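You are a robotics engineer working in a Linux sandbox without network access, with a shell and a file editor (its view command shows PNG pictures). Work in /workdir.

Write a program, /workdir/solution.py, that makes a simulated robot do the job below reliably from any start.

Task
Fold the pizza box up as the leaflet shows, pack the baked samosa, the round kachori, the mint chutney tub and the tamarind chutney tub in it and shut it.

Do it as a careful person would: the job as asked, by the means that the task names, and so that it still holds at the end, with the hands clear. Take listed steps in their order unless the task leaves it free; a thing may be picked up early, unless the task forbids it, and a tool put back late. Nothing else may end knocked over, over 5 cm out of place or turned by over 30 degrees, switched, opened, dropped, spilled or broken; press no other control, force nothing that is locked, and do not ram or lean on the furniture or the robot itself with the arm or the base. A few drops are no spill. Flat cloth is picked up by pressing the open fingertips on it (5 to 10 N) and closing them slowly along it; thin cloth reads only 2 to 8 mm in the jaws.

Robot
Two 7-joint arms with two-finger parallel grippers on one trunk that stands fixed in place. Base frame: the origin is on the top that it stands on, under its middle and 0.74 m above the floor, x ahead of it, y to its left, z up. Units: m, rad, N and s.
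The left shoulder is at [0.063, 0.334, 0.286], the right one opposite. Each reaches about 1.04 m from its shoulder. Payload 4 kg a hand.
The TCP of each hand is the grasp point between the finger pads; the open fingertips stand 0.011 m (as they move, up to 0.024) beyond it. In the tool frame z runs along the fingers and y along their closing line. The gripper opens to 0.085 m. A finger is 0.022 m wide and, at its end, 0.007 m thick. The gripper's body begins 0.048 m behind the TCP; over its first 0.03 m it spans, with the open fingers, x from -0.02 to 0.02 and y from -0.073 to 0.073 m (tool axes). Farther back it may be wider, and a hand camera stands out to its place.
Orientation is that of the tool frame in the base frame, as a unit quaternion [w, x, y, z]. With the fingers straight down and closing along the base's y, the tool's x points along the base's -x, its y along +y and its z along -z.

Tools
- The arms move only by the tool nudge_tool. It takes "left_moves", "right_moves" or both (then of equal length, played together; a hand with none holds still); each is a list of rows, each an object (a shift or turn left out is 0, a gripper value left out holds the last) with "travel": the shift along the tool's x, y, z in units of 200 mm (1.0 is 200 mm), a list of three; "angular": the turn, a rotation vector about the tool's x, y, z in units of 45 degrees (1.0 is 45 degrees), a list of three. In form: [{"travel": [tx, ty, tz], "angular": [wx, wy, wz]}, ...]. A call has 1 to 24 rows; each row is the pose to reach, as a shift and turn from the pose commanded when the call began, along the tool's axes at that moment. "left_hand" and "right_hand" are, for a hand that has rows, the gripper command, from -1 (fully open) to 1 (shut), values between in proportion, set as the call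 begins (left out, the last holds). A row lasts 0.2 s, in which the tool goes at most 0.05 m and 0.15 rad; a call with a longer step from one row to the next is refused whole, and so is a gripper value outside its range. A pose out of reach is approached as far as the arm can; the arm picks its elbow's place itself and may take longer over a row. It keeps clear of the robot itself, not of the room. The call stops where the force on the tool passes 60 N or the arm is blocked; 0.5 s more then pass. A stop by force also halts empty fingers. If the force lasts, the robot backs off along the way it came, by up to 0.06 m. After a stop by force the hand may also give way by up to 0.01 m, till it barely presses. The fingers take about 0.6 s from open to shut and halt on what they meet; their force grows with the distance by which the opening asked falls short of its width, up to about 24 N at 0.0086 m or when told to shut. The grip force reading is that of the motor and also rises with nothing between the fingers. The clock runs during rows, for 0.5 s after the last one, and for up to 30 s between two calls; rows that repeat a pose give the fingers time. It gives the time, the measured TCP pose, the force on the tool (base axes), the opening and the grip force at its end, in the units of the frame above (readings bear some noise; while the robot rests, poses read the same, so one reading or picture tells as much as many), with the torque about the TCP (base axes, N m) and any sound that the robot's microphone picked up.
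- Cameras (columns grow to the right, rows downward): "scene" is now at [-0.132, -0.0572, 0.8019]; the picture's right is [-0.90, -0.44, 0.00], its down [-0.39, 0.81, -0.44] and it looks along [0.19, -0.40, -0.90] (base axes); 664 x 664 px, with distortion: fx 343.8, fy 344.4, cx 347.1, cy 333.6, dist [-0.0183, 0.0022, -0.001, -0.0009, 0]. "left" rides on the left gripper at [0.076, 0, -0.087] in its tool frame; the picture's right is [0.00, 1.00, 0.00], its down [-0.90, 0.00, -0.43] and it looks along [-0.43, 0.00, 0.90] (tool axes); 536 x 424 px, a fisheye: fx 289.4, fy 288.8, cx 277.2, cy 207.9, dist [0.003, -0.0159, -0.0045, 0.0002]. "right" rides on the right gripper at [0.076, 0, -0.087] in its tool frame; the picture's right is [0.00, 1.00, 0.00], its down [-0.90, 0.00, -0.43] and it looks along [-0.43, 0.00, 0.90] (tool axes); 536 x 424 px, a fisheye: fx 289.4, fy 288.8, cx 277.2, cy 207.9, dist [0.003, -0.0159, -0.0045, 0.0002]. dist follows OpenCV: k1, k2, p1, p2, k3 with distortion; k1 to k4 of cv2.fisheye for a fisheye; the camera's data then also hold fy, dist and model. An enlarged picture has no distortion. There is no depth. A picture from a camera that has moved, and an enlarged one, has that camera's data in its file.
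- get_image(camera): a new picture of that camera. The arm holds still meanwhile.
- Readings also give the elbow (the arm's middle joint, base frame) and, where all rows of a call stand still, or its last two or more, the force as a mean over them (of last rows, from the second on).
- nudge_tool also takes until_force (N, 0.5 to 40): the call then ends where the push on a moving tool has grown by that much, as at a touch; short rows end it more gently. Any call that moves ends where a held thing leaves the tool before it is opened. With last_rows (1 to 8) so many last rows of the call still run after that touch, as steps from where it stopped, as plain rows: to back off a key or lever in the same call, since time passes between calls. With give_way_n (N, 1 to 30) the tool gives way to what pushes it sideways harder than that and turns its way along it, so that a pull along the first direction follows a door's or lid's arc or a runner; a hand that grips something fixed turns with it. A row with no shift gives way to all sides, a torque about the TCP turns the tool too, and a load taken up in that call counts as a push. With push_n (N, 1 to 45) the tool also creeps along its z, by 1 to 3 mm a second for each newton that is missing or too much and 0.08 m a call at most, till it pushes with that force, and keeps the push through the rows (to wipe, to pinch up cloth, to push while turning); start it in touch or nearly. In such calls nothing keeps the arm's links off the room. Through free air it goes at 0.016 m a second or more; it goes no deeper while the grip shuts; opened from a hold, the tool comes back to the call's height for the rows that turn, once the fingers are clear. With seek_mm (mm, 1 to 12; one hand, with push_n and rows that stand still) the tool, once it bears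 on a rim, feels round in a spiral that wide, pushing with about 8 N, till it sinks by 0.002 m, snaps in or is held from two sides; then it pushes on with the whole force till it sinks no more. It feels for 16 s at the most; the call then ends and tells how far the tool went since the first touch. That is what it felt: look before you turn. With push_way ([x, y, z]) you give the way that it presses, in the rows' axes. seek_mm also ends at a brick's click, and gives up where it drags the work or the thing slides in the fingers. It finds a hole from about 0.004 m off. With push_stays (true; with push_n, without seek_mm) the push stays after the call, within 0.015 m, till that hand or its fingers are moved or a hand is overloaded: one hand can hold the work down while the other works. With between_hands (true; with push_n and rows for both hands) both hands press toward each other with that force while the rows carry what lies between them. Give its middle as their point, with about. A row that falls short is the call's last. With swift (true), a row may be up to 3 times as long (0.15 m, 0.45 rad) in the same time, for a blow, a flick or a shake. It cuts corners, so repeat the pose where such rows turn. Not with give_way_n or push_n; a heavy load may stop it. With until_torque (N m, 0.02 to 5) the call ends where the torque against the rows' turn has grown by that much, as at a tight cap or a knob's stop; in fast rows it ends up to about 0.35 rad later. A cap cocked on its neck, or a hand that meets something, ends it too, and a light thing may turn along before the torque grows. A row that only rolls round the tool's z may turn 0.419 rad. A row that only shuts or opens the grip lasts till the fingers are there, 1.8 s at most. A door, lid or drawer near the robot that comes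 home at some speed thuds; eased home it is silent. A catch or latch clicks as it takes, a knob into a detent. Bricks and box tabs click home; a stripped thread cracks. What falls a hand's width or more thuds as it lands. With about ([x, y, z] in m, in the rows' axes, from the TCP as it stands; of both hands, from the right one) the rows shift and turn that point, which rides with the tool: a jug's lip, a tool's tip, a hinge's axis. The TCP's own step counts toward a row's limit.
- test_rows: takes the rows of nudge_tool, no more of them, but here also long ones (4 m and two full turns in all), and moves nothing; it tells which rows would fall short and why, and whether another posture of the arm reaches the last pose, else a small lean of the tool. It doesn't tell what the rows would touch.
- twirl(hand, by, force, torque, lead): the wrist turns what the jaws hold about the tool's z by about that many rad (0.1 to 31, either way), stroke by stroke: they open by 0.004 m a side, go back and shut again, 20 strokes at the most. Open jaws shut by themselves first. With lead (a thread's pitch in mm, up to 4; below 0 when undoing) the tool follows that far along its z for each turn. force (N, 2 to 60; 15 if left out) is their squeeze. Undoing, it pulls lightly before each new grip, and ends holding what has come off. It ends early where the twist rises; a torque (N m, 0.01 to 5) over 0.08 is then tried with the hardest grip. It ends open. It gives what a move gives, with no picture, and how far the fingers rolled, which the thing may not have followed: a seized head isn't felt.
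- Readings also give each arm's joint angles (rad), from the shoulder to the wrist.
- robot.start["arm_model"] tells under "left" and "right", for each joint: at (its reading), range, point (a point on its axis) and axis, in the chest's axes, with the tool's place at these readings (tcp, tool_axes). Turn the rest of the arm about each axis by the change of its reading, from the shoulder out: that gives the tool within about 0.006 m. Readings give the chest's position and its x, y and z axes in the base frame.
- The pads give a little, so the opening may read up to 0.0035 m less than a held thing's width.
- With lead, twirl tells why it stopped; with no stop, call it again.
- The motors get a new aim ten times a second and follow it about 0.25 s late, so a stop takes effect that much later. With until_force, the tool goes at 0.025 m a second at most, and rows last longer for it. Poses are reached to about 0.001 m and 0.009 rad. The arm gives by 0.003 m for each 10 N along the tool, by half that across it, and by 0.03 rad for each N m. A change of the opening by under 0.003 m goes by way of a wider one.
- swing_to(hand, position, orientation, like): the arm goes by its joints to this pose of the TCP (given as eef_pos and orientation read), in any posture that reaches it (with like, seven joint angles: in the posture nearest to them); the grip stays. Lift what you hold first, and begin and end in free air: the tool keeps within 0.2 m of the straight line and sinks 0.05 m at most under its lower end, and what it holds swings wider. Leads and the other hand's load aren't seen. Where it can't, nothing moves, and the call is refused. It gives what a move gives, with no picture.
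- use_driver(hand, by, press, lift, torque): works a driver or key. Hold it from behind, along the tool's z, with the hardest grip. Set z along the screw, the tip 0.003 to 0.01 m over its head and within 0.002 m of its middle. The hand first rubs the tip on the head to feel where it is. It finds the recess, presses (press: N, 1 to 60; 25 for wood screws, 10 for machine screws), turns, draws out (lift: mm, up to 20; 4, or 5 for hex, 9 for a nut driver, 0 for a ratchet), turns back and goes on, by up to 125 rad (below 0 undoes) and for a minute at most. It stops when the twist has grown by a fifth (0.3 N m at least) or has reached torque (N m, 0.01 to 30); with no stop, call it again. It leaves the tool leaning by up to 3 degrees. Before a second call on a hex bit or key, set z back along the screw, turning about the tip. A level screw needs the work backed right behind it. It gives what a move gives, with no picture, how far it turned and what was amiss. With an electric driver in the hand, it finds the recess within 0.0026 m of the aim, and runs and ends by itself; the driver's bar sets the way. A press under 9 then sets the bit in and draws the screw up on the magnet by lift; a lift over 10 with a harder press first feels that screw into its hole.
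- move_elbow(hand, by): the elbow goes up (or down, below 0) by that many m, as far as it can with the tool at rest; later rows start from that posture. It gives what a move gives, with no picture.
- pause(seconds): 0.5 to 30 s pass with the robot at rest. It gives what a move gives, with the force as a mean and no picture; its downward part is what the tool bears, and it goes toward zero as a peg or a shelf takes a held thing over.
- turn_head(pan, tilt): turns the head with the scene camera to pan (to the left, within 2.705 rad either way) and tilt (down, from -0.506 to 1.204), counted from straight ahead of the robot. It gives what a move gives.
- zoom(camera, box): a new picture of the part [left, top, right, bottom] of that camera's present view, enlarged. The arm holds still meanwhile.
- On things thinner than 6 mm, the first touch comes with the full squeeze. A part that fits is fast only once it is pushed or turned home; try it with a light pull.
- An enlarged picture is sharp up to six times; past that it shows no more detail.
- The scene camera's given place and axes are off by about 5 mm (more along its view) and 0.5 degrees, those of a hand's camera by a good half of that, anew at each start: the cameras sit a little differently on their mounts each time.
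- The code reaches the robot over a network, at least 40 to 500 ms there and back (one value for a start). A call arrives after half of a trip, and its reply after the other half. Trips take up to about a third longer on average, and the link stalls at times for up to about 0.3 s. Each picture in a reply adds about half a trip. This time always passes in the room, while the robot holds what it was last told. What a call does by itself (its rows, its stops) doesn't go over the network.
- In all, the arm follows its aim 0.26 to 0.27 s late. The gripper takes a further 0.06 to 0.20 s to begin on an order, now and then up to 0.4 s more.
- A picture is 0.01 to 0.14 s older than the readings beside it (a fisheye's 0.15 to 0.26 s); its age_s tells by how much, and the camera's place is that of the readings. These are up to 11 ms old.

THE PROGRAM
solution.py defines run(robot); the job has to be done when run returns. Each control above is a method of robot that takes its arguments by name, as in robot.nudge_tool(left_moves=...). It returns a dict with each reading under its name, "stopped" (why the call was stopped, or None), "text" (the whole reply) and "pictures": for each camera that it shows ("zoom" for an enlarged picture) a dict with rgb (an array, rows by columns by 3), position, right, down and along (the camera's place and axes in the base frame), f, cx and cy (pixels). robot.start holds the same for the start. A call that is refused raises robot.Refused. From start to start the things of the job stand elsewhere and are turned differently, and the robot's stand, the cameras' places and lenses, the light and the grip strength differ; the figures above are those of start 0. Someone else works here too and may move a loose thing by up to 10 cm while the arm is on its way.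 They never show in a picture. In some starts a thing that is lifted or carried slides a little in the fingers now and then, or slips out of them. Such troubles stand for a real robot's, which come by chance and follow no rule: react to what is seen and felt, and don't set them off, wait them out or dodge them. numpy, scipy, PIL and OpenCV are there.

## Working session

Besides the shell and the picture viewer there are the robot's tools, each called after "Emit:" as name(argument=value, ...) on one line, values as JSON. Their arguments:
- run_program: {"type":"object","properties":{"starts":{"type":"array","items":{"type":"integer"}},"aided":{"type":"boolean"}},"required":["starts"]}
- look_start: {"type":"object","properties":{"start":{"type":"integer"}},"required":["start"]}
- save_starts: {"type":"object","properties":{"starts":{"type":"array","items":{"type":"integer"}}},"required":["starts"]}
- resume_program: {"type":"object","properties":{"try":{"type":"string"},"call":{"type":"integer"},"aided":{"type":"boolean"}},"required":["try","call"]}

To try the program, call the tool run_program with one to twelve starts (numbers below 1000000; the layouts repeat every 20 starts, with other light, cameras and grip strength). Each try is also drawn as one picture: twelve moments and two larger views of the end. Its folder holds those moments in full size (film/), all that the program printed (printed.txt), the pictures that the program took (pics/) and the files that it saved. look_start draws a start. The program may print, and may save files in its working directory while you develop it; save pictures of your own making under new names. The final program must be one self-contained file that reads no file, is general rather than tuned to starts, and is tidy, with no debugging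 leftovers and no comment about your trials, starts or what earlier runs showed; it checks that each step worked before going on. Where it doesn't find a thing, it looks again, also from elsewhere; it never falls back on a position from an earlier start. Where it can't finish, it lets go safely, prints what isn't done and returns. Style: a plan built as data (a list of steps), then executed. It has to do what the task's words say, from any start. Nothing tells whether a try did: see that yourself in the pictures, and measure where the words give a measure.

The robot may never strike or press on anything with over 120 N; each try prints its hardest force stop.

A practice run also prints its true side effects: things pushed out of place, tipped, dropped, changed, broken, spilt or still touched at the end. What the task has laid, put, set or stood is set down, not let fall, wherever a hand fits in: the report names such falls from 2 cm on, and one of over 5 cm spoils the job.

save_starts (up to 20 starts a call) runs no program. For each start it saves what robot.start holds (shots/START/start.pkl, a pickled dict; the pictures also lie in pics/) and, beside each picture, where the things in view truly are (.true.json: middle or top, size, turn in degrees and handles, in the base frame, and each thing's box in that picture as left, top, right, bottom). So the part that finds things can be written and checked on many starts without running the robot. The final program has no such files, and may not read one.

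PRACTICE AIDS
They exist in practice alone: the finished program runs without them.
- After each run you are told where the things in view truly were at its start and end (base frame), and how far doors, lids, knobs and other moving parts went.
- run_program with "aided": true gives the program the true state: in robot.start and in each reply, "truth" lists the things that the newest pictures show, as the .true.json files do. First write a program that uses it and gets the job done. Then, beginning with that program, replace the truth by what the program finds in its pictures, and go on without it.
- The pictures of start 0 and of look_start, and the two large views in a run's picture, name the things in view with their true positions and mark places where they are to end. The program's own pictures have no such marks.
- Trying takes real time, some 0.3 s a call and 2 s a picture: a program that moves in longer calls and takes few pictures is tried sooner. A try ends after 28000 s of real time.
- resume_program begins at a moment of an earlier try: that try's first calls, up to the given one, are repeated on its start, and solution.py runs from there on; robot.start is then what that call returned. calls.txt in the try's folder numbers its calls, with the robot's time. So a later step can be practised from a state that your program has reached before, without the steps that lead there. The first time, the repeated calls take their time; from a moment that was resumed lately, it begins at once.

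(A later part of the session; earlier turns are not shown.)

Emit:
run_program(starts=[3,23,43], aided=true)

```text
start 3: the program ran to its end; ended at 659 s after 373 calls; force stops 0; side effects: none; picture: runs/036_start3/film.png
truly, at the start (base frame, m): pizza box middle [0.246, -0.214, 0.002], turned -4.0 degrees; baked samosa middle [0.037, 0.167, 0.013], turned -169.0 degrees; pizza box inside top [0.246, -0.212, 0.003], turned -4.0 degrees; round kachori middle [0.287, 0.276, 0.014], turned 102.0 degrees; mint chutney tub middle [0.167, 0.204, 0.016], turned -11.0 degrees; tamarind chutney tub middle [0.356, 0.193, 0.016], turned -114.0 degrees; pizza box right lid wing middle [0.369, 0.021, 0.002], turned to 0.0 degrees (shut 90.0, open 0.0); pizza box right back ear middle [0.371, -0.1, 0.002], turned to 0.0 degrees (shut 90.0, open 0.0); pizza box lid middle [0.262, 0.025, 0.002], turned to 0.0 degrees (shut 90.0, open 0.0); pizza box back wall middle [0.254, -0.092, 0.002], turned to -0.0 degrees (shut 90.0, open 0.0); pizza box lid flap middle [0.27, 0.137, 0.002], turned to 0.0 degrees (shut 90.0, open 0.0); pizza box right side middle [0.363, -0.222, 0.002], turned to 0.0 degrees (shut 90.0, open 0.0); pizza box left lid wing middle [0.156, 0.036, 0.002], turned to 0.0 degrees (shut 90.0, open 0.0); pizza box left back ear middle [0.137, -0.084, 0.002], turned to 0.0 degrees (shut 90.0, open 0.0); pink cone lid middle [0.295, 0.425, 0.01], turned 90.0 degrees; brown cone lid middle [0.295, 0.515, 0.01], turned 90.0 degrees
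truly, at the end (base frame, m): pizza box middle [0.344, -0.288, 0.002], turned -1.0 degrees; baked samosa middle [0.31, -0.257, 0.016], turned -138.0 degrees; pizza box inside top [0.344, -0.286, 0.003], turned -1.0 degrees; round kachori middle [0.376, -0.324, 0.017], turned 102.0 degrees; mint chutney tub middle [0.38, -0.254, 0.019], turned -166.0 degrees; tamarind chutney tub middle [0.356, 0.193, 0.016], turned -113.0 degrees; pizza box inner wall middle [0.341, -0.418, 0.056], turned to 34.7 degrees (shut 90.0, open 0.0); pizza box wall top middle [0.341, -0.429, 0.031], turned to 52.8 degrees (shut 90.0, open 0.0); pizza box front wall middle [0.342, -0.407, 0.014], turned to 30.2 degrees (shut 90.0, open 0.0); pizza box right front ear middle [0.406, -0.387, 0.028], turned to 81.1 degrees (shut 90.0, open 0.0); pizza box left front ear middle [0.279, -0.384, 0.028], turned to 81.2 degrees (shut 90.0, open 0.0); pizza box right side middle [0.437, -0.29, 0.027], turned to 87.6 degrees (shut 90.0, open 0.0); pizza box left side middle [0.252, -0.286, 0.027], turned to 87.7 degrees (shut 90.0, open 0.0); pizza box left back ear middle [0.282, -0.191, 0.028], turned to 84.6 degrees (shut 90.0, open 0.0); pizza box right back ear middle [0.411, -0.191, 0.028], turned to 80.1 degrees (shut 90.0, open 0.0); pizza box back wall middle [0.347, -0.167, 0.009], turned to 16.7 degrees (shut 90.0, open 0.0)
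truly, parts that move: pizza box right lid wing turns from 90 (shut) to 0 (open) degrees: 0 at the start, 0 to 172 on the way, 99.9 at the end; pizza box right back ear turns from 90 (shut) to 0 (open) degrees: 0 at the start, -75.5 to 158.2 on the way, 80.1 at the end; pizza box lid turns from 90 (shut) to 0 (open) degrees: 0 at the start, -0.2 to 37 on the way, 7.7 at the end; pizza box back wall turns from 90 (shut) to 0 (open) degrees: -0 at the start, -0.1 to 27.1 on the way, 16.7 at the end; pizza box lid flap turns from 90 (shut) to 0 (open) degrees: 0 at the start, 0 to 110.1 on the way, 54.4 at the end; pizza box right side turns from 90 (shut) to 0 (open) degrees: 0 at the start, 0 to 160 on the way, 87.6 at the end; pizza box left lid wing turns from 90 (shut) to 0 (open) degrees: 0 at the start, 0 to 172 on the way, 101 at the end; pizza box left back ear turns from 90 (shut) to 0 (open) degrees: 0 at the start, -70.4 to 161 on the way, 84.6 at the end
=80 rw=100 ls=89 lfe=86 lbe=85 lw=101 | off [0. 0.] 0.0 tilt 0 F [ 0.5  0.1 -0.4] H 0.3 w 0.0664 [ 0.033 -0.035  0.017] 
resync right [-0.0018 -0.0014 -0.0045]
-- move_item mint chutney tub
resync left [ 0.0008 -0.0026  0.0048]
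586s lifted: fw=47 wt=53 iw=34 bw=18 l=7 f=54 rs=84 rfe=81 rbe=80 rw=100 ls=89 lfe=86 lbe=85 lw=101 | off [0. 0.] 0.0 tilt 0 F [-0.6  0.4 -0.1] H -0.2 w 0.0477 0.0477 
resync right [-0.0008  0.0011  0.006 ]
595s down: fw=47 wt=53 iw=34 bw=18 l=7 f=54 rs=84 rfe=81 rbe=80 rw=100 ls=89 lfe=86 lbe=85 lw=101 | off [0. 0.] 0.0 tilt 0 F [-1.4 -1.2 16.6] H 0.6 w 0.0477 
598s placed: fw=47 wt=53 iw=34 bw=18 l=7 f=54 rs=84 rfe=81 rbe=80 rw=100 ls=89 lfe=86 lbe=85 lw=101 | off [0. 0.] 0.0 tilt 0 F [ 1.  -0.5  0.5] H -0.3 w 0.0617 [0.036 0.036 0.019] 
-- move_item tamarind chutney tub
608s lifted: fw=47 wt=53 iw=34 bw=18 l=7 f=54 rs=84 rfe=81 rbe=80 rw=100 ls=89 lfe=86 lbe=85 lw=101 | off [0. 0.] 0.0 tilt 0 F [ 0.6 -0.2  0. ] H 0.5 w 0.0476 0.0476 
no way to the box
-- shut
  shut left (0, 0, 1) (0, -20, 1)
626s upright: fw=6 wt=76 iw=47 bw=16 l=7 f=54 rs=89 rfe=81 rbe=80 rw=100 ls=89 lfe=81 lbe=85 lw=101 | off [ 2. 36.] -1.0 tilt 0 F [-0.3 -0.8  2.6] H 0.5 w 0.0 
630s down: fw=19 wt=53 iw=35 bw=17 l=7 f=54 rs=89 rfe=81 rbe=80 rw=100 ls=89 lfe=81 lbe=85 lw=101 | off [ 2. 36.] -1.0 tilt 0 F [-0.6  1.1  0.8] H -0.8 w 0.0 
632s tucked: fw=33 wt=69 iw=42 bw=17 l=7 f=54 rs=88 rfe=82 rbe=80 rw=100 ls=88 lfe=82 lbe=85 lw=101 | off [ 1. 36.] -1.0 tilt 0 F [-0.2 -1.1 -0.3] H -0.4 w 0.0 
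634s 166: fw=30 wt=66 iw=42 bw=17 l=7 f=54 rs=88 rfe=81 rbe=80 rw=100 ls=88 lfe=81 lbe=85 lw=101 | off [ 1. 36.] -1.0 tilt 0 F [ 0.5  0.5 -0.5] H 0.9 w 0.0 
636s 171: fw=30 wt=63 iw=40 bw=17 l=7 f=54 rs=88 rfe=81 rbe=80 rw=100 ls=88 lfe=81 lbe=85 lw=101 | off [ 1. 36.] -1.0 tilt 0 F [ 0.   0.  -0.4] H 0.7 w 0.0 
638s 176: fw=30 wt=60 iw=38 bw=17 l=7 f=54 rs=88 rfe=81 rbe=80 rw=100 ls=88 lfe=81 lbe=85 lw=101 | off [ 1. 36.] -1.0 tilt 0 F [ 0.  -0.3 -1.2] H 0.8 w 0.0 
648s pressed: fw=30 wt=53 iw=35 bw=17 l=7 f=54 rs=88 rfe=81 rbe=80 rw=100 ls=88 lfe=81 lbe=85 lw=101 | off [ 1. 36.] -1.0 tilt 0 F [-0.1 -0.3 -0.1] H -1.1 w 0.0 
650s shut: fw=30 wt=53 iw=35 bw=17 l=7 f=54 rs=88 rfe=81 rbe=80 rw=100 ls=88 lfe=81 lbe=85 lw=101 | off [ 1. 36.] -1.0 tilt 0 F [ 0.2  0.2 -0.7] H -0.1 w 0.0 
resync left [ 0.0048 -0.0011 -0.0055]
659s end: fw=30 wt=53 iw=35 bw=17 l=7 f=54 rs=88 rfe=81 rbe=80 rw=100 ls=88 lfe=81 lbe=85 lw=101 | off [0. 0.] 0.0 tilt 0 F [-0.2 -0.1  0.2] H -0.2 w 0.0

start 23: the program ran to its end; ended at 99 s after 24 calls; force stops 0; side effects: none; picture: runs/036_start23/film.png
truly, at the start (base frame, m): pizza box middle [0.246, -0.214, 0.002], turned -4.0 degrees; baked samosa middle [0.037, 0.167, 0.013], turned -169.0 degrees; pizza box inside top [0.246, -0.212, 0.003], turned -4.0 degrees; round kachori middle [0.287, 0.276, 0.014], turned 102.0 degrees; mint chutney tub middle [0.167, 0.204, 0.016], turned -11.0 degrees; tamarind chutney tub middle [0.356, 0.193, 0.016], turned -114.0 degrees; pizza box right back ear middle [0.371, -0.1, 0.002], turned to 0.0 degrees (shut 90.0, open 0.0); pizza box right lid wing middle [0.369, 0.021, 0.002], turned to 0.0 degrees (shut 90.0, open 0.0); pizza box right side middle [0.363, -0.222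, 0.002], turned to 0.0 degrees (shut 90.0, open 0.0); pizza box back wall middle [0.254, -0.092, 0.002], turned to -0.0 degrees (shut 90.0, open 0.0); pizza box lid middle [0.262, 0.025, 0.002], turned to 0.0 degrees (shut 90.0, open 0.0); pink cone lid middle [0.295, 0.425, 0.01], turned 90.0 degrees; pizza box lid flap middle [0.27, 0.137, 0.002], turned to 0.0 degrees (shut 90.0, open 0.0); pizza box right front ear middle [0.354, -0.344, 0.002], turned to -0.0 degrees (shut 90.0, open 0.0); brown cone lid middle [0.295, 0.515, 0.01], turned 90.0 degrees; rose kulfi cone middle [0.19, 0.34, 0.056], turned 90.0 degrees
truly, at the end (base frame, m): pizza box middle [0.348, -0.239, 0.002], turned 4.0 degrees; baked samosa middle [0.037, 0.167, 0.013], turned -169.0 degrees; pizza box inside top [0.348, -0.237, 0.003], turned 4.0 degrees; round kachori middle [0.287, 0.276, 0.014], turned 102.0 degrees; mint chutney tub middle [0.167, 0.204, 0.016], turned -11.0 degrees; tamarind chutney tub middle [0.356, 0.193, 0.016], turned -114.0 degrees; pizza box back wall middle [0.339, -0.117, 0.002], turned to -0.0 degrees (shut 90.0, open 0.0); pizza box right side middle [0.465, -0.231, 0.002], turned to 0.2 degrees (shut 90.0, open 0.0); pizza box right back ear middle [0.456, -0.109, 0.002], turned to 0.1 degrees (shut 90.0, open 0.0); pizza box left side middle [0.231, -0.247, 0.002], turned to 0.2 degrees (shut 90.0, open 0.0); pizza box left back ear middle [0.223, -0.126, 0.002], turned to 0.2 degrees (shut 90.0, open 0.0); pizza box lid middle [0.331, 0.0, 0.002], turned to 0.0 degrees (shut 90.0, open 0.0); pizza box front wall middle [0.356, -0.361, 0.002], turned to 0.0 degrees (shut 90.0, open 0.0); pizza box wall top middle [0.358, -0.39, 0.002], turned to 0.0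 degrees (shut 90.0, open 0.0); pizza box right lid wing middle [0.438, 0.011, 0.002], turned to 0.0 degrees (shut 90.0, open 0.0); pizza box left lid wing middle [0.224, -0.004, 0.002], turned to 0.1 degrees (shut 90.0, open 0.0)
truly, parts that move: pizza box right back ear turns from 90 (shut) to 0 (open) degrees: 0 at the start, 0 to 0.1 on the way, 0.1 at the end; pizza box right lid wing turns from 90 (shut) to 0 (open) degrees: 0 at the start, 0 to 0 on the way, 0 at the end; pizza box right side turns from 90 (shut) to 0 (open) degrees: 0 at the start, 0 to 0.2 on the way, 0.2 at the end; pizza box back wall turns from 90 (shut) to 0 (open) degrees: -0 at the start, -0 to -0 on the way, -0 at the end; pizza box lid turns from 90 (shut) to 0 (open) degrees: 0 at the start, 0 to 0 on the way, 0 at the end; pizza box lid flap turns from 90 (shut) to 0 (open) degrees: 0 at the start, 0 to 0 on the way, 0 at the end; pizza box right front ear turns from 90 (shut) to 0 (open) degrees: -0 at the start, -0 to 0.1 on the way, 0.1 at the end; pizza box front wall turns from 90 (shut) to 0 (open) degrees: -0 at the start, -0 to -0 on the way, 0 at the end
-- drag
27s pressed:  | off [ 0. -0.] 0.0 tilt 0 F [0.2 1.9 8.2] H 0.1 w 0.0 
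30s dragged:  | off [103.4954 -17.8239] 8.0 tilt 0 F [-2.4  0.6  8.5] H -0.5 w 0.0 
32s off:  | off [-52.2919   2.358 ] 8.0 tilt 0 F [ 0.   0.3 -0.6] H 0.6 w 0.0 
-- fold_side right side
FAILED the hands have no room for this
66s retry:  | off [ 0. -0.] -0.0 tilt 0 F [ 0.3 -0.   0.3] H -0.3 w 0.0 
-- fold_side right side
FAILED the hands have no room for this
98s retry:  | off [ 0. -0.] -0.0 tilt 0 F [-0.2 -0.5  0.1] H -1.2 w 0.0 
FAILED twice
98s end:  | off [ 0. -0.] -0.0 tilt 0 F [ 1.7  0.5 -1.2] H 0.1 w 0.0852

start 43: the program ran to its end; ended at 95 s after 25 calls; force stops 0; side effects: none; picture: runs/036_start43/film.png
truly, at the start (base frame, m): pizza box middle [0.246, -0.214, 0.002], turned -4.0 degrees; baked samosa middle [0.037, 0.167, 0.013], turned -169.0 degrees; pizza box inside top [0.246, -0.212, 0.003], turned -4.0 degrees; round kachori middle [0.287, 0.276, 0.014], turned 102.0 degrees; mint chutney tub middle [0.167, 0.204, 0.016], turned -11.0 degrees; tamarind chutney tub middle [0.356, 0.193, 0.016], turned -114.0 degrees; pizza box right back ear middle [0.371, -0.1, 0.002], turned to 0.0 degrees (shut 90.0, open 0.0); pizza box right lid wing middle [0.369, 0.021, 0.002], turned to 0.0 degrees (shut 90.0, open 0.0); pizza box right side middle [0.363, -0.222, 0.002], turned to 0.0 degrees (shut 90.0, open 0.0); brown cone lid middle [0.295, 0.515, 0.01], turned 90.0 degrees; pink cone lid middle [0.295, 0.425, 0.01], turned 90.0 degrees; pizza box back wall middle [0.254, -0.092, 0.002], turned to -0.0 degrees (shut 90.0, open 0.0); pizza box lid middle [0.262, 0.025, 0.002], turned to 0.0 degrees (shut 90.0, open 0.0); chocolate kulfi cone middle [0.19, 0.47, 0.056], turned 90.0 degrees; pistachio kulfi cone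 middle [0.19, 0.535, 0.056], turned 90.0 degrees; mango kulfi cone middle [0.19, 0.405, 0.056], turned 90.0 degrees
truly, at the end (base frame, m): pizza box middle [0.33, -0.235, 0.002], turned 3.0 degrees; baked samosa middle [0.037, 0.167, 0.013], turned -169.0 degrees; pizza box inside top [0.33, -0.234, 0.003], turned 3.0 degrees; round kachori middle [0.287, 0.276, 0.014], turned 102.0 degrees; mint chutney tub middle [0.167, 0.204, 0.016], turned -11.0 degrees; tamarind chutney tub middle [0.356, 0.193, 0.016], turned -114.0 degrees; pizza box back wall middle [0.324, -0.113, 0.002], turned to 0.0 degrees (shut 90.0, open 0.0); pizza box left back ear middle [0.207, -0.12, 0.002], turned to 0.2 degrees (shut 90.0, open 0.0); pizza box left side middle [0.213, -0.241, 0.002], turned to 0.1 degrees (shut 90.0, open 0.0); pizza box right back ear middle [0.441, -0.107, 0.002], turned to 0.2 degrees (shut 90.0, open 0.0); pizza box right side middle [0.447, -0.229, 0.002], turned to 0.1 degrees (shut 90.0, open 0.0); pizza box lid middle [0.318, 0.004, 0.002], turned to -0.0 degrees (shut 90.0, open 0.0); pizza box front wall middle [0.337, -0.357, 0.002], turned to 0.0 degrees (shut 90.0, open 0.0); pizza box left lid wing middle [0.21, 0.001, 0.002], turned to 0.0 degrees (shut 90.0, open 0.0); pizza box wall top middle [0.338, -0.386, 0.002], turned to 0.0 degrees (shut 90.0, open 0.0); pizza box right lid wing middle [0.424, 0.013, 0.002], turned to 0.0 degrees (shut 90.0, open 0.0)
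truly, parts that move: pizza box right back ear turns from 90 (shut) to 0 (open) degrees: 0 at the start, 0 to 0.2 on the way, 0.2 at the end; pizza box right lid wing turns from 90 (shut) to 0 (open) degrees: 0 at the start, 0 to 0 on the way, 0 at the end; pizza box right side turns from 90 (shut) to 0 (open) degrees: 0 at the start, 0 to 0.1 on the way, 0.1 at the end; pizza box back wall turns from 90 (shut) to 0 (open) degrees: -0 at the start, -0 to -0 on the way, 0 at the end; pizza box lid turns from 90 (shut) to 0 (open) degrees: 0 at the start, 0 to 0 on the way, -0 at the end; pizza box right front ear turns from 90 (shut) to 0 (open) degrees: -0 at the start, -0 to -0 on the way, 0 at the end; pizza box front wall turns from 90 (shut) to 0 (open) degrees: -0 at the start, -0 to -0 on the way, 0 at the end; pizza box wall top turns from 90 (shut) to 0 (open) degrees: -0 at the start, -0 to -0 on the way, 0 at the end
-- drag
27s pressed:  | off [ 0. -0.] 0.0 tilt 0 F [-2.1  1.8  7.8] H -0.3 w 0.0 
31s dragged:  | off [ 85.2603 -15.0893] 7.0 tilt 0 F [-2.   0.8  5.9] H -0.3 w 0.0 
32s off:  | off [-70.527    5.0927] 7.0 tilt 0 F [ 0.5 -1.  -1.4] H 0.5 w 0.0 
-- fold_side right side
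FAILED the hands have no room for this
69s retry:  | off [0. 0.] -0.0 tilt 0 F [ 0.1 -0.2  0.6] H -0.2 w 0.0 
-- fold_side right side
FAILED the hands have no room for this
94s retry:  | off [0. 0.] -0.0 tilt 0 F [ 0.6 -0.5  0.4] H -0.6 w 0.0 
FAILED twice
94s end:  | off [0. 0.] -0.0 tilt 0 F [-0.2 -0.2 -0.6] H 0.4 w 0.085
```

```bash
cd /workdir; sed -e 's/ rfe=-4. rbe=-4.//; s/ tilt 0//' runs/036_start3/printed.txt | grep -v resync | cut -c1-200 | sed -n 1,95p
```

```text
-- drag
27s pressed:  | off [ 0. -0.] 0.0 F [-0.9  1.7  8.2] H -1.1 w 0.0 
30s dragged:  | off [101.4306 -16.9659] 8.0 F [-1.9  1.5  7.7] H -0.3 w 0.0 
32s off:  | off [-54.3568   3.2161] 8.0 F [-0.5  0.   0.6] H -0.5 w 0.0 
-- fold_side right side
  test_rows says no
  team ('right', (0, 0, 0, 1)) holder [-0.033 -0.007  0.009] [-0.53  0.33  0.78] cpu 3.0
58s caught: rs=6 | off [-0.0698 -0.9976] -0.0 F [15.5  0.6 -0.4] H 40.4 w 0.0002 0.0501 0.0128 -0.0045 
61s scrubbed: rs=12 | off [-0.0698 -0.9976] -0.0 F [0.5 0.4 0. ] H 41.7 w 0.0002 
64s lifted: rs=68 | off [-0.0698 -0.9976] -0.0 F [ 4.1  0.9 -1. ] H 40.1 w 0.0002 
74s pressed: rs=160 rfe=-76 rbe=-76 | off [-1.0673 -0.9278] -0.0 F [10.4 -1.8 10.1] H 40.9 w 0.0002 
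78s released: rs=94 | off [-1.0673 -0.9278] -0.0 F [ 0.8  0.1 -0.4] H 41.0 w 0.0002 
-- fold_side left side
  test_rows says no
  team ('right', (-0.03, 24, 0, 1)) holder [ 0.032 -0.006  0.007] [0.38 0.25 0.89] cpu 1.7
116s caught: rs=94 | off [ 2.8532 -2.2044] -0.0 F [-18.9   5.4   6. ] H 41.9 w 0.0002 0.0481 0.0074 -0.0045 
120s scrubbed: rs=94 ls=8 | off [ 3.781  -3.2717] -0.0 F [-0.5  1.   8.9] H 39.5 w 0.0002 
122s lifted: rs=94 ls=61 | off [ 3.781  -3.2717] -0.0 F [-7.7  0.8  3.1] H 39.9 w 0.0002 
132s pressed: rs=94 ls=160 lfe=-76 lbe=-70 | off [ 4.7786 -3.3415] -0.0 F [-13.7   1.6  15.7] H 38.8 w 0.0002 
136s released: rs=94 ls=95 lfe=-43 lbe=-40 | off [ 4.7786 -3.3415] -0.0 F [0.2 0.3 0.1] H 41.2 w 0.0002 
-- carry_box
149s carried: rs=90 ls=94 lfe=-43 lbe=-39 | off [ 2. -1.] 0.0 F [-0.5  0.8 -1.1] H -0.8 w 0.04 
-- fold_ear right back ear
  team ('left', ((30, 0), 1)) holder [ 0.045 -0.05   0.005] [-0.14 -0.22  0.97] cpu 0.8
174s swept: rs=87 rfe=-42 rbe=158 ls=94 lfe=-43 lbe=-39 | off [0. 0.] 0.0 F [ 0.3 -0.7  0.7] H 40.2 w 0.0 
178s released: rs=87 rfe=-42 rbe=81 ls=94 lfe=-43 lbe=-39 | off [0. 0.] 0.0 F [-0.1 -0.5  0.1] H 39.2 w 0.0 
-- fold_ear left back ear
  test_rows says no
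  team ('left', ((10, 0), 1)) holder [ 0.045 -0.049  0.005] [-0.14 -0.22  0.97] cpu 0.4
208s swept: rs=87 rfe=-42 rbe=81 ls=84 lfe=-43 lbe=161 | off [1. 0.] 0.0 F [ 0.6 -0.1  1.4] H 40.5 w 0.0 
212s released: rs=87 rfe=-42 rbe=81 ls=84 lfe=-43 lbe=85 | off [1. 0.] 0.0 F [ 1.  -0.6  0.4] H 39.9 w 0.0 
-- fold_ear left front ear
  team ('right', ((30, 10), -1)) holder [-0.008  0.024  0.005] [0.2  0.15 0.97] cpu 1.3
242s swept: rs=87 rfe=-42 rbe=81 ls=85 lfe=159 lbe=85 | off [ 0. -1.] 0.0 F [-0.5  0.3 -0.3] H 40.0 w 0.0002 
246s released: rs=87 rfe=-42 rbe=81 ls=85 lfe=81 lbe=85 | off [ 0. -1.] 0.0 F [-0.3 -0.6  1. ] H 41.6 w 0.0002 
-- fold_ear right front ear
  team ('right', ((20, 0), 1)) holder [0.011 0.058 0.005] [-0.26  0.02  0.96] cpu 0.5
272s swept: rs=85 rfe=157 rbe=81 ls=85 lfe=81 lbe=85 | off [ 0. -1.] 0.0 F [-0.7  0.3  0.3] H 40.0 w 0.0002 
276s released: rs=84 rfe=81 rbe=81 ls=85 lfe=81 lbe=85 | off [ 0. -1.] 0.0 F [-0.1 -0.6  0.7] H 40.3 w 0.0002 
-- roll_front
  team ('right', (0, 0, 0, 1)) holder [0.04  0.04  0.009] [-0.01  0.62  0.78] cpu 0.4
297s caught: rs=84 rfe=81 rbe=81 ls=85 lfe=81 lbe=85 | off [ 1. -2.] 0.0 F [ -4.4 -17.3   4.4] H 37.3 w 0.0002 0.1083 0.0093 -0.002 
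300s scrubbed: wt=6 iw=3 rs=84 rfe=81 rbe=81 ls=85 lfe=81 lbe=85 | off [ 1. -2.] 0.0 F [-0.4  0.   1.7] H 36.9 w 0.0002 
303s lifted: fw=54 wt=17 iw=11 rs=84 rfe=83 rbe=81 ls=84 lfe=83 lbe=85 | off [ 1. -2.] 0.0 F [ 0.2 -3.1 -0.3] H 36.8 w 0.0002 
308s floor: fw=89 wt=96 iw=64 rs=90 rfe=90 rbe=81 ls=90 lfe=90 lbe=85 | off [ 2. -4.] 0.0 F [ 2.4 13.9  8.4] H 35.1 w 0.0002 
311s in: fw=89 wt=94 iw=67 rs=90 rfe=90 rbe=77 ls=90 lfe=90 lbe=85 | off [  2. -18.] 3.0 F [ 5.8 23.3 -1.8] H 27.8 w 0.0002 
312s back: fw=50 wt=53 iw=35 rs=90 rfe=87 rbe=76 ls=90 lfe=87 lbe=85 | off [  3. -17.] 3.0 F [ 0.1  0.3 -0.7] H 30.5 w 0.0002 
314s on top: fw=50 wt=53 iw=35 rs=90 rfe=87 rbe=76 ls=90 lfe=87 lbe=85 | off [  3. -16.] 3.0 F [-1.5 -0.4  0.6] H 31.5 w 0.0002 
320s pressed: fw=47 wt=53 iw=35 rs=90 rfe=87 rbe=76 ls=90 lfe=87 lbe=85 | off [  3. -15.] 3.0 F [-0.6  0.1  0.2] H 32.2 w 0.0002 [-0.0008 -0.092   0.0116] 
322s released: fw=47 wt=53 iw=35 rs=90 rfe=87 rbe=76 ls=90 lfe=87 lbe=85 | off [  3. -15.] 3.0 F [ 0.1  0.1 -0.7] H 31.7 w 0.0002 
-- carry_box
340s carried: fw=47 wt=53 iw=35 rs=90 rfe=87 rbe=76 ls=90 lfe=87 lbe=85 | off [-4. -3.] 0.0 F [ 0.4  0.6 -0.2] H -1.1 w 0.04 
-- raise_lid
  team ('left', (0.04, 12, 1, 35)) holder [ 0.045 -0.029  0.005] [-0.14 -0.22  0.97] cpu 0.6
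366s caught: fw=47 wt=53 iw=35 rs=90 rfe=87 rbe=76 ls=90 lfe=87 lbe=85 | off [0. 0.] 0.0 F [ 1.  12.8 11.8] H 38.4 w 0.0 0.2257 0.0063 -0.0045 
368s scrubbed: fw=47 wt=53 iw=35 l=32 f=6 rs=90 rfe=87 rbe=76 ls=90 lfe=87 lbe=85 | off [0. 0.] 0.0 F [-3.4  9.5  5.3] H 37.7 w 0.0 
371s off: fw=47 wt=53 iw=35 l=32 rs=90 rfe=87 rbe=76 ls=90 lfe=87 lbe=85 | off [0. 0.] 0.0 F [0.4 0.6 0.3] H 38.2 w 0.0 
374s lifting: fw=47 wt=53 iw=35 l=36 f=2 rs=85 rfe=83 rbe=79 ls=90 lfe=87 lbe=85 | off [0. 0.] 0.0 F [-0.7  0.3 -0.8] H 38.7 w 0.0 
377s up: fw=47 wt=53 iw=35 l=37 f=2 rs=84 rfe=81 rbe=88 ls=89 lfe=86 lbe=85 | off [0. 0.] 0.0 F [0.3 0.6 0.5] H 38.4 w 0.0 
381s released: fw=47 wt=53 iw=35 bw=27 l=37 rs=84 rfe=81 rbe=81 ls=89 lfe=86 lbe=85 | off [0. 0.] 0.0 F [0.3 0.6 0.1] H 37.4 w 0.0 
-- fold_on_lid right wing
  team ('right', (-0.01, 0, 0, 1)) holder [-0.008  0.209  0.081] [-0.74 -0.37  0.56] cpu 0.5
398s rocked: fw=47 wt=53 iw=35 bw=20 l=6 rs=84 rfe=81 rbe=80 ls=89 lfe=86 lbe=85 | off [ 0.     -6.2473] 0.0 tilt 25 F [-0.2  0.   0. ] H 40.4 w 0.0002 
402s caught: fw=47 wt=53 iw=35 bw=20 l=6 rs=84 rfe=81 rbe=80 rw=4 ls=89 lfe=86 lbe=85 | off [ 0.     -6.2473] 0.0 tilt 25 F [16.1 -1.6 -0.8] H 41.6 w 0.0002 0.0406 0.0099 -0.0045 
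406s scrubbed: fw=47 wt=53 iw=35 bw=20 l=5 rs=84 rfe=81 rbe=80 rw=12 ls=89 lfe=86 lbe=85 | off [ 0.     -6.2473] 0.0 tilt 25 F [ 0.   0.5 -0.6] H 40.3 w 0.0002 
408s lifted: fw=47 wt=53 iw=35 bw=20 l=5 rs=84 rfe=81 rbe=80 rw=67 ls=89 lfe=86 lbe=85 | off [ 0.     -6.2473] 0.0 tilt 25 F [ 3.7 -2.  -2.1] H 41.7 w 0.0002 
417s crushed: fw=47 wt=53 iw=35 bw=20 l=5 rs=84 rfe=81 rbe=80 rw=172 ls=89 lfe=86 lbe=85 | off [ 0.     -6.2473] 0.0 tilt 25 F [-3.2 -1.2 14.4] H 40.6 w 0.0002 
420s released: fw=47 wt=53 iw=35 bw=20 l=5 rs=84 rfe=81 rbe=80 rw=101 ls=89 lfe=86 lbe=85 | off [ 0.     -6.2473] 0.0 tilt 25 F [-0.1  1.  -0.5] H 40.2 w 0.0002 
425s unrocked: fw=47 wt=53 iw=35 bw=19 l=9 rs=84 rfe=81 rbe=80 rw=101 ls=89 lfe=86 lbe=85 | off [0. 0.] 0.0 
-- fold_on_lid left wing
  team ('right', (0.01, 0, 0, 1)) holder [0.007 0.219 0.06 ] [ 0.73 -0.26  0.64] cpu 0.6
445s rocked: fw=47 wt=53 iw=35 bw=18 l=4 rs=84 rfe=81 rbe=80 rw=100 ls=89 lfe=86 lbe=85 | off [0.     0.4077] 0.0 tilt 23 F [-1.1 -0.2 -0.4] H 39.8 w 0.0002 
449s caught: fw=47 wt=53 iw=35 bw=18 l=4 rs=84 rfe=81 rbe=80 rw=100 ls=89 lfe=86 lbe=85 | off [0.     0.4077] 0.0 tilt 23 F [-22.4   4.2  10.2] H 39.8 w 0.0002 0.0431 0.01 -0.0039 
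452s scrubbed: fw=47 wt=53 iw=35 bw=18 l=4 rs=84 rfe=81 rbe=80 rw=100 ls=89 lfe=86 lbe=85 lw=6 | off [3.     0.4077] 1.0 tilt 23 F [-0.6  0.   5.9] H 39.1 w 0.0002 
454s lifted: fw=47 wt=53 iw=35 bw=18 l=4 rs=84 rfe=81 rbe=80 rw=100 ls=89 lfe=86 lbe=85 lw=63 | off [4.     0.4077] 1.0 tilt 23 F [-7.4  1.8  2.7] H 38.6 w 0.0002 
463s crushed: fw=47 wt=53 iw=35 bw=18 l=4 rs=84 rfe=81 rbe=80 rw=100 ls=89 lfe=86 lbe=85 lw=172 | off [4.     0.4077] 1.0 tilt 23 F [-4.2 -0.6 12.8] H 39.6 w 0.0002 
466s released: fw=47 wt=53 iw=35 bw=18 l=4 rs=84 rfe=81 rbe=80 rw=100 ls=89 lfe=86 lbe=85 lw=101 | off [4.     0.4077] 1.0 tilt 23 F [-0.2  0.  -0.2] H 38.7 w 0.0002 
475s unrocked: fw=47 wt=53 iw=35 bw=18 l=8 rs=84 rfe=81 rbe=80 rw=100 ls=89 lfe=86 lbe=85 lw=101 | off [0. 0.] -0.0 
-- fold_on_lid flap
  team ('left', (0.0, 0, 0, 1)) holder [-0.021  0.223  0.058] [ 0.63 -0.61  0.49] cpu 0.9
498s rocked: fw=47 wt=53 iw=35 bw=18 l=4 rs=84 rfe=81 rbe=80 rw=100 ls=89 lfe=86 lbe=85 lw=101 | off [-0.8602  1.5596] 0.0 tilt 22 F [-0.  -0.9  0. ] H 38.9 w 0.0 
502s caught: fw=47 wt=53 iw=35 bw=18 l=4 rs=84 rfe=81 rbe=80 rw=100 ls=89 lfe=86 lbe=85 lw=101 | off [-0.8602  1.5596] 0.0 tilt 22 F [-1.  18.2 11.1] H 39.1 w 0.0 0.0437 0.01 -0.002 
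505s scrubbed: fw=47 wt=53 iw=35 bw=18 l=4 f=5 rs=84 rfe=81 rbe=80 rw=100 ls=89 lfe=86 lbe=85 lw=101 | off [-0.8602  1.5596] 0.0 tilt 22 F [0.8 0.5 0.2] H 39.0 w 0.0 
507s lifted: fw=47 wt=53 iw=35 bw=18 l=4 f=69 rs=84 rfe=81 rbe=80 rw=100 ls=89 lfe=86 lbe=85 lw=101 | off [-0.8602  1.5596] 0.0 tilt 22 F [0.6 3.9 1.6] H 39.3 w 0.0 
509s crushed: fw=47 wt=53 iw=35 bw=18 l=4 f=110 rs=84 rfe=81 rbe=80 rw=100 ls=89 lfe=86 lbe=85 lw=101 | off [-0.8602  1.5596] 0.0 tilt 22 F [-1.5  2.5  1.8] H 38.2 w 0.0 
511s released: fw=47 wt=53 iw=35 bw=18 l=4 f=54 rs=84 rfe=81 rbe=80 rw=100 ls=89 lfe=86 lbe=85 lw=101 | off [-0.8602  1.5596] 0.0 tilt 22 F [ 0.3 -0.9 -0.4] H 38.8 w 0.0 
520s unrocked: fw=47 wt=53 iw=35 bw=18 l=7 f=54 rs=84 rfe=81 rbe=80 rw=100 ls=89 lfe=86 lbe=85 lw=101 | off [0. 0.] 0.0 
-- move_item baked samosa
531s lifted: fw=47 wt=53 iw=35 bw=18 l=7 f=54 rs=84 rfe=81 rbe=80 rw=100 ls=89 lfe=86 lbe=85 lw=101 | off [0. 0.] 0.0 F [-0.4 -0.2  0. ] H -0.6 w 0.0507 0.0513 
536s down: fw=47 wt=53 iw=34 bw=18 l=7 f=54 rs=84 rfe=81 rbe=80 rw=100 ls=89 lfe=86 lbe=85 lw=101 | off [0. 0.] 0.0 F [ 0.5 -1.1 16.1] H -0.7 w 0.0514 
540s placed: fw=47 wt=53 iw=34 bw=18 l=7 f=54 rs=84 rfe=81 rbe=80 rw=100 ls=89 lfe=86 lbe=85 lw=101 | off [0. 0.] 0.0 F [ 0.5  0.4 -0.3] H 1.2 w 0.0658 [-0.035  0.031  0.016] 
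-- move_item round kachori
559s lifted: fw=47 wt=53 iw=34 bw=18 l=7 f=54 rs=84 rfe=81 rbe=80 rw=100 ls=89 lfe=86 lbe=85 lw=101 | off [0. 0.] 0.0 F [-0.5 -0.2 -1.1] H -0.2 w 0.0519 0.0519 
565s down: fw=47 wt=53 iw=34 bw=18 l=7 f=54 rs=84 rfe=81 rbe=80 rw=100 ls=89 lfe=86 lbe=85 lw=101 | off [0. 0.] 0.0 F [ 0.  -0.1 -0.4] H 0.6 w 0.0519 
567s placed: fw=47 wt=53 iw=34 bw=18 l=7 f=54 rs=84 rfe=81 rbe=80 rw=100 ls=89 lfe=86 lbe=85 lw=101 | off [0. 0.] 0.0 F [ 0.5  0.1 -0.4] H 0.3 w 0.0664 [ 0.033 -0.035  0.017] 
```

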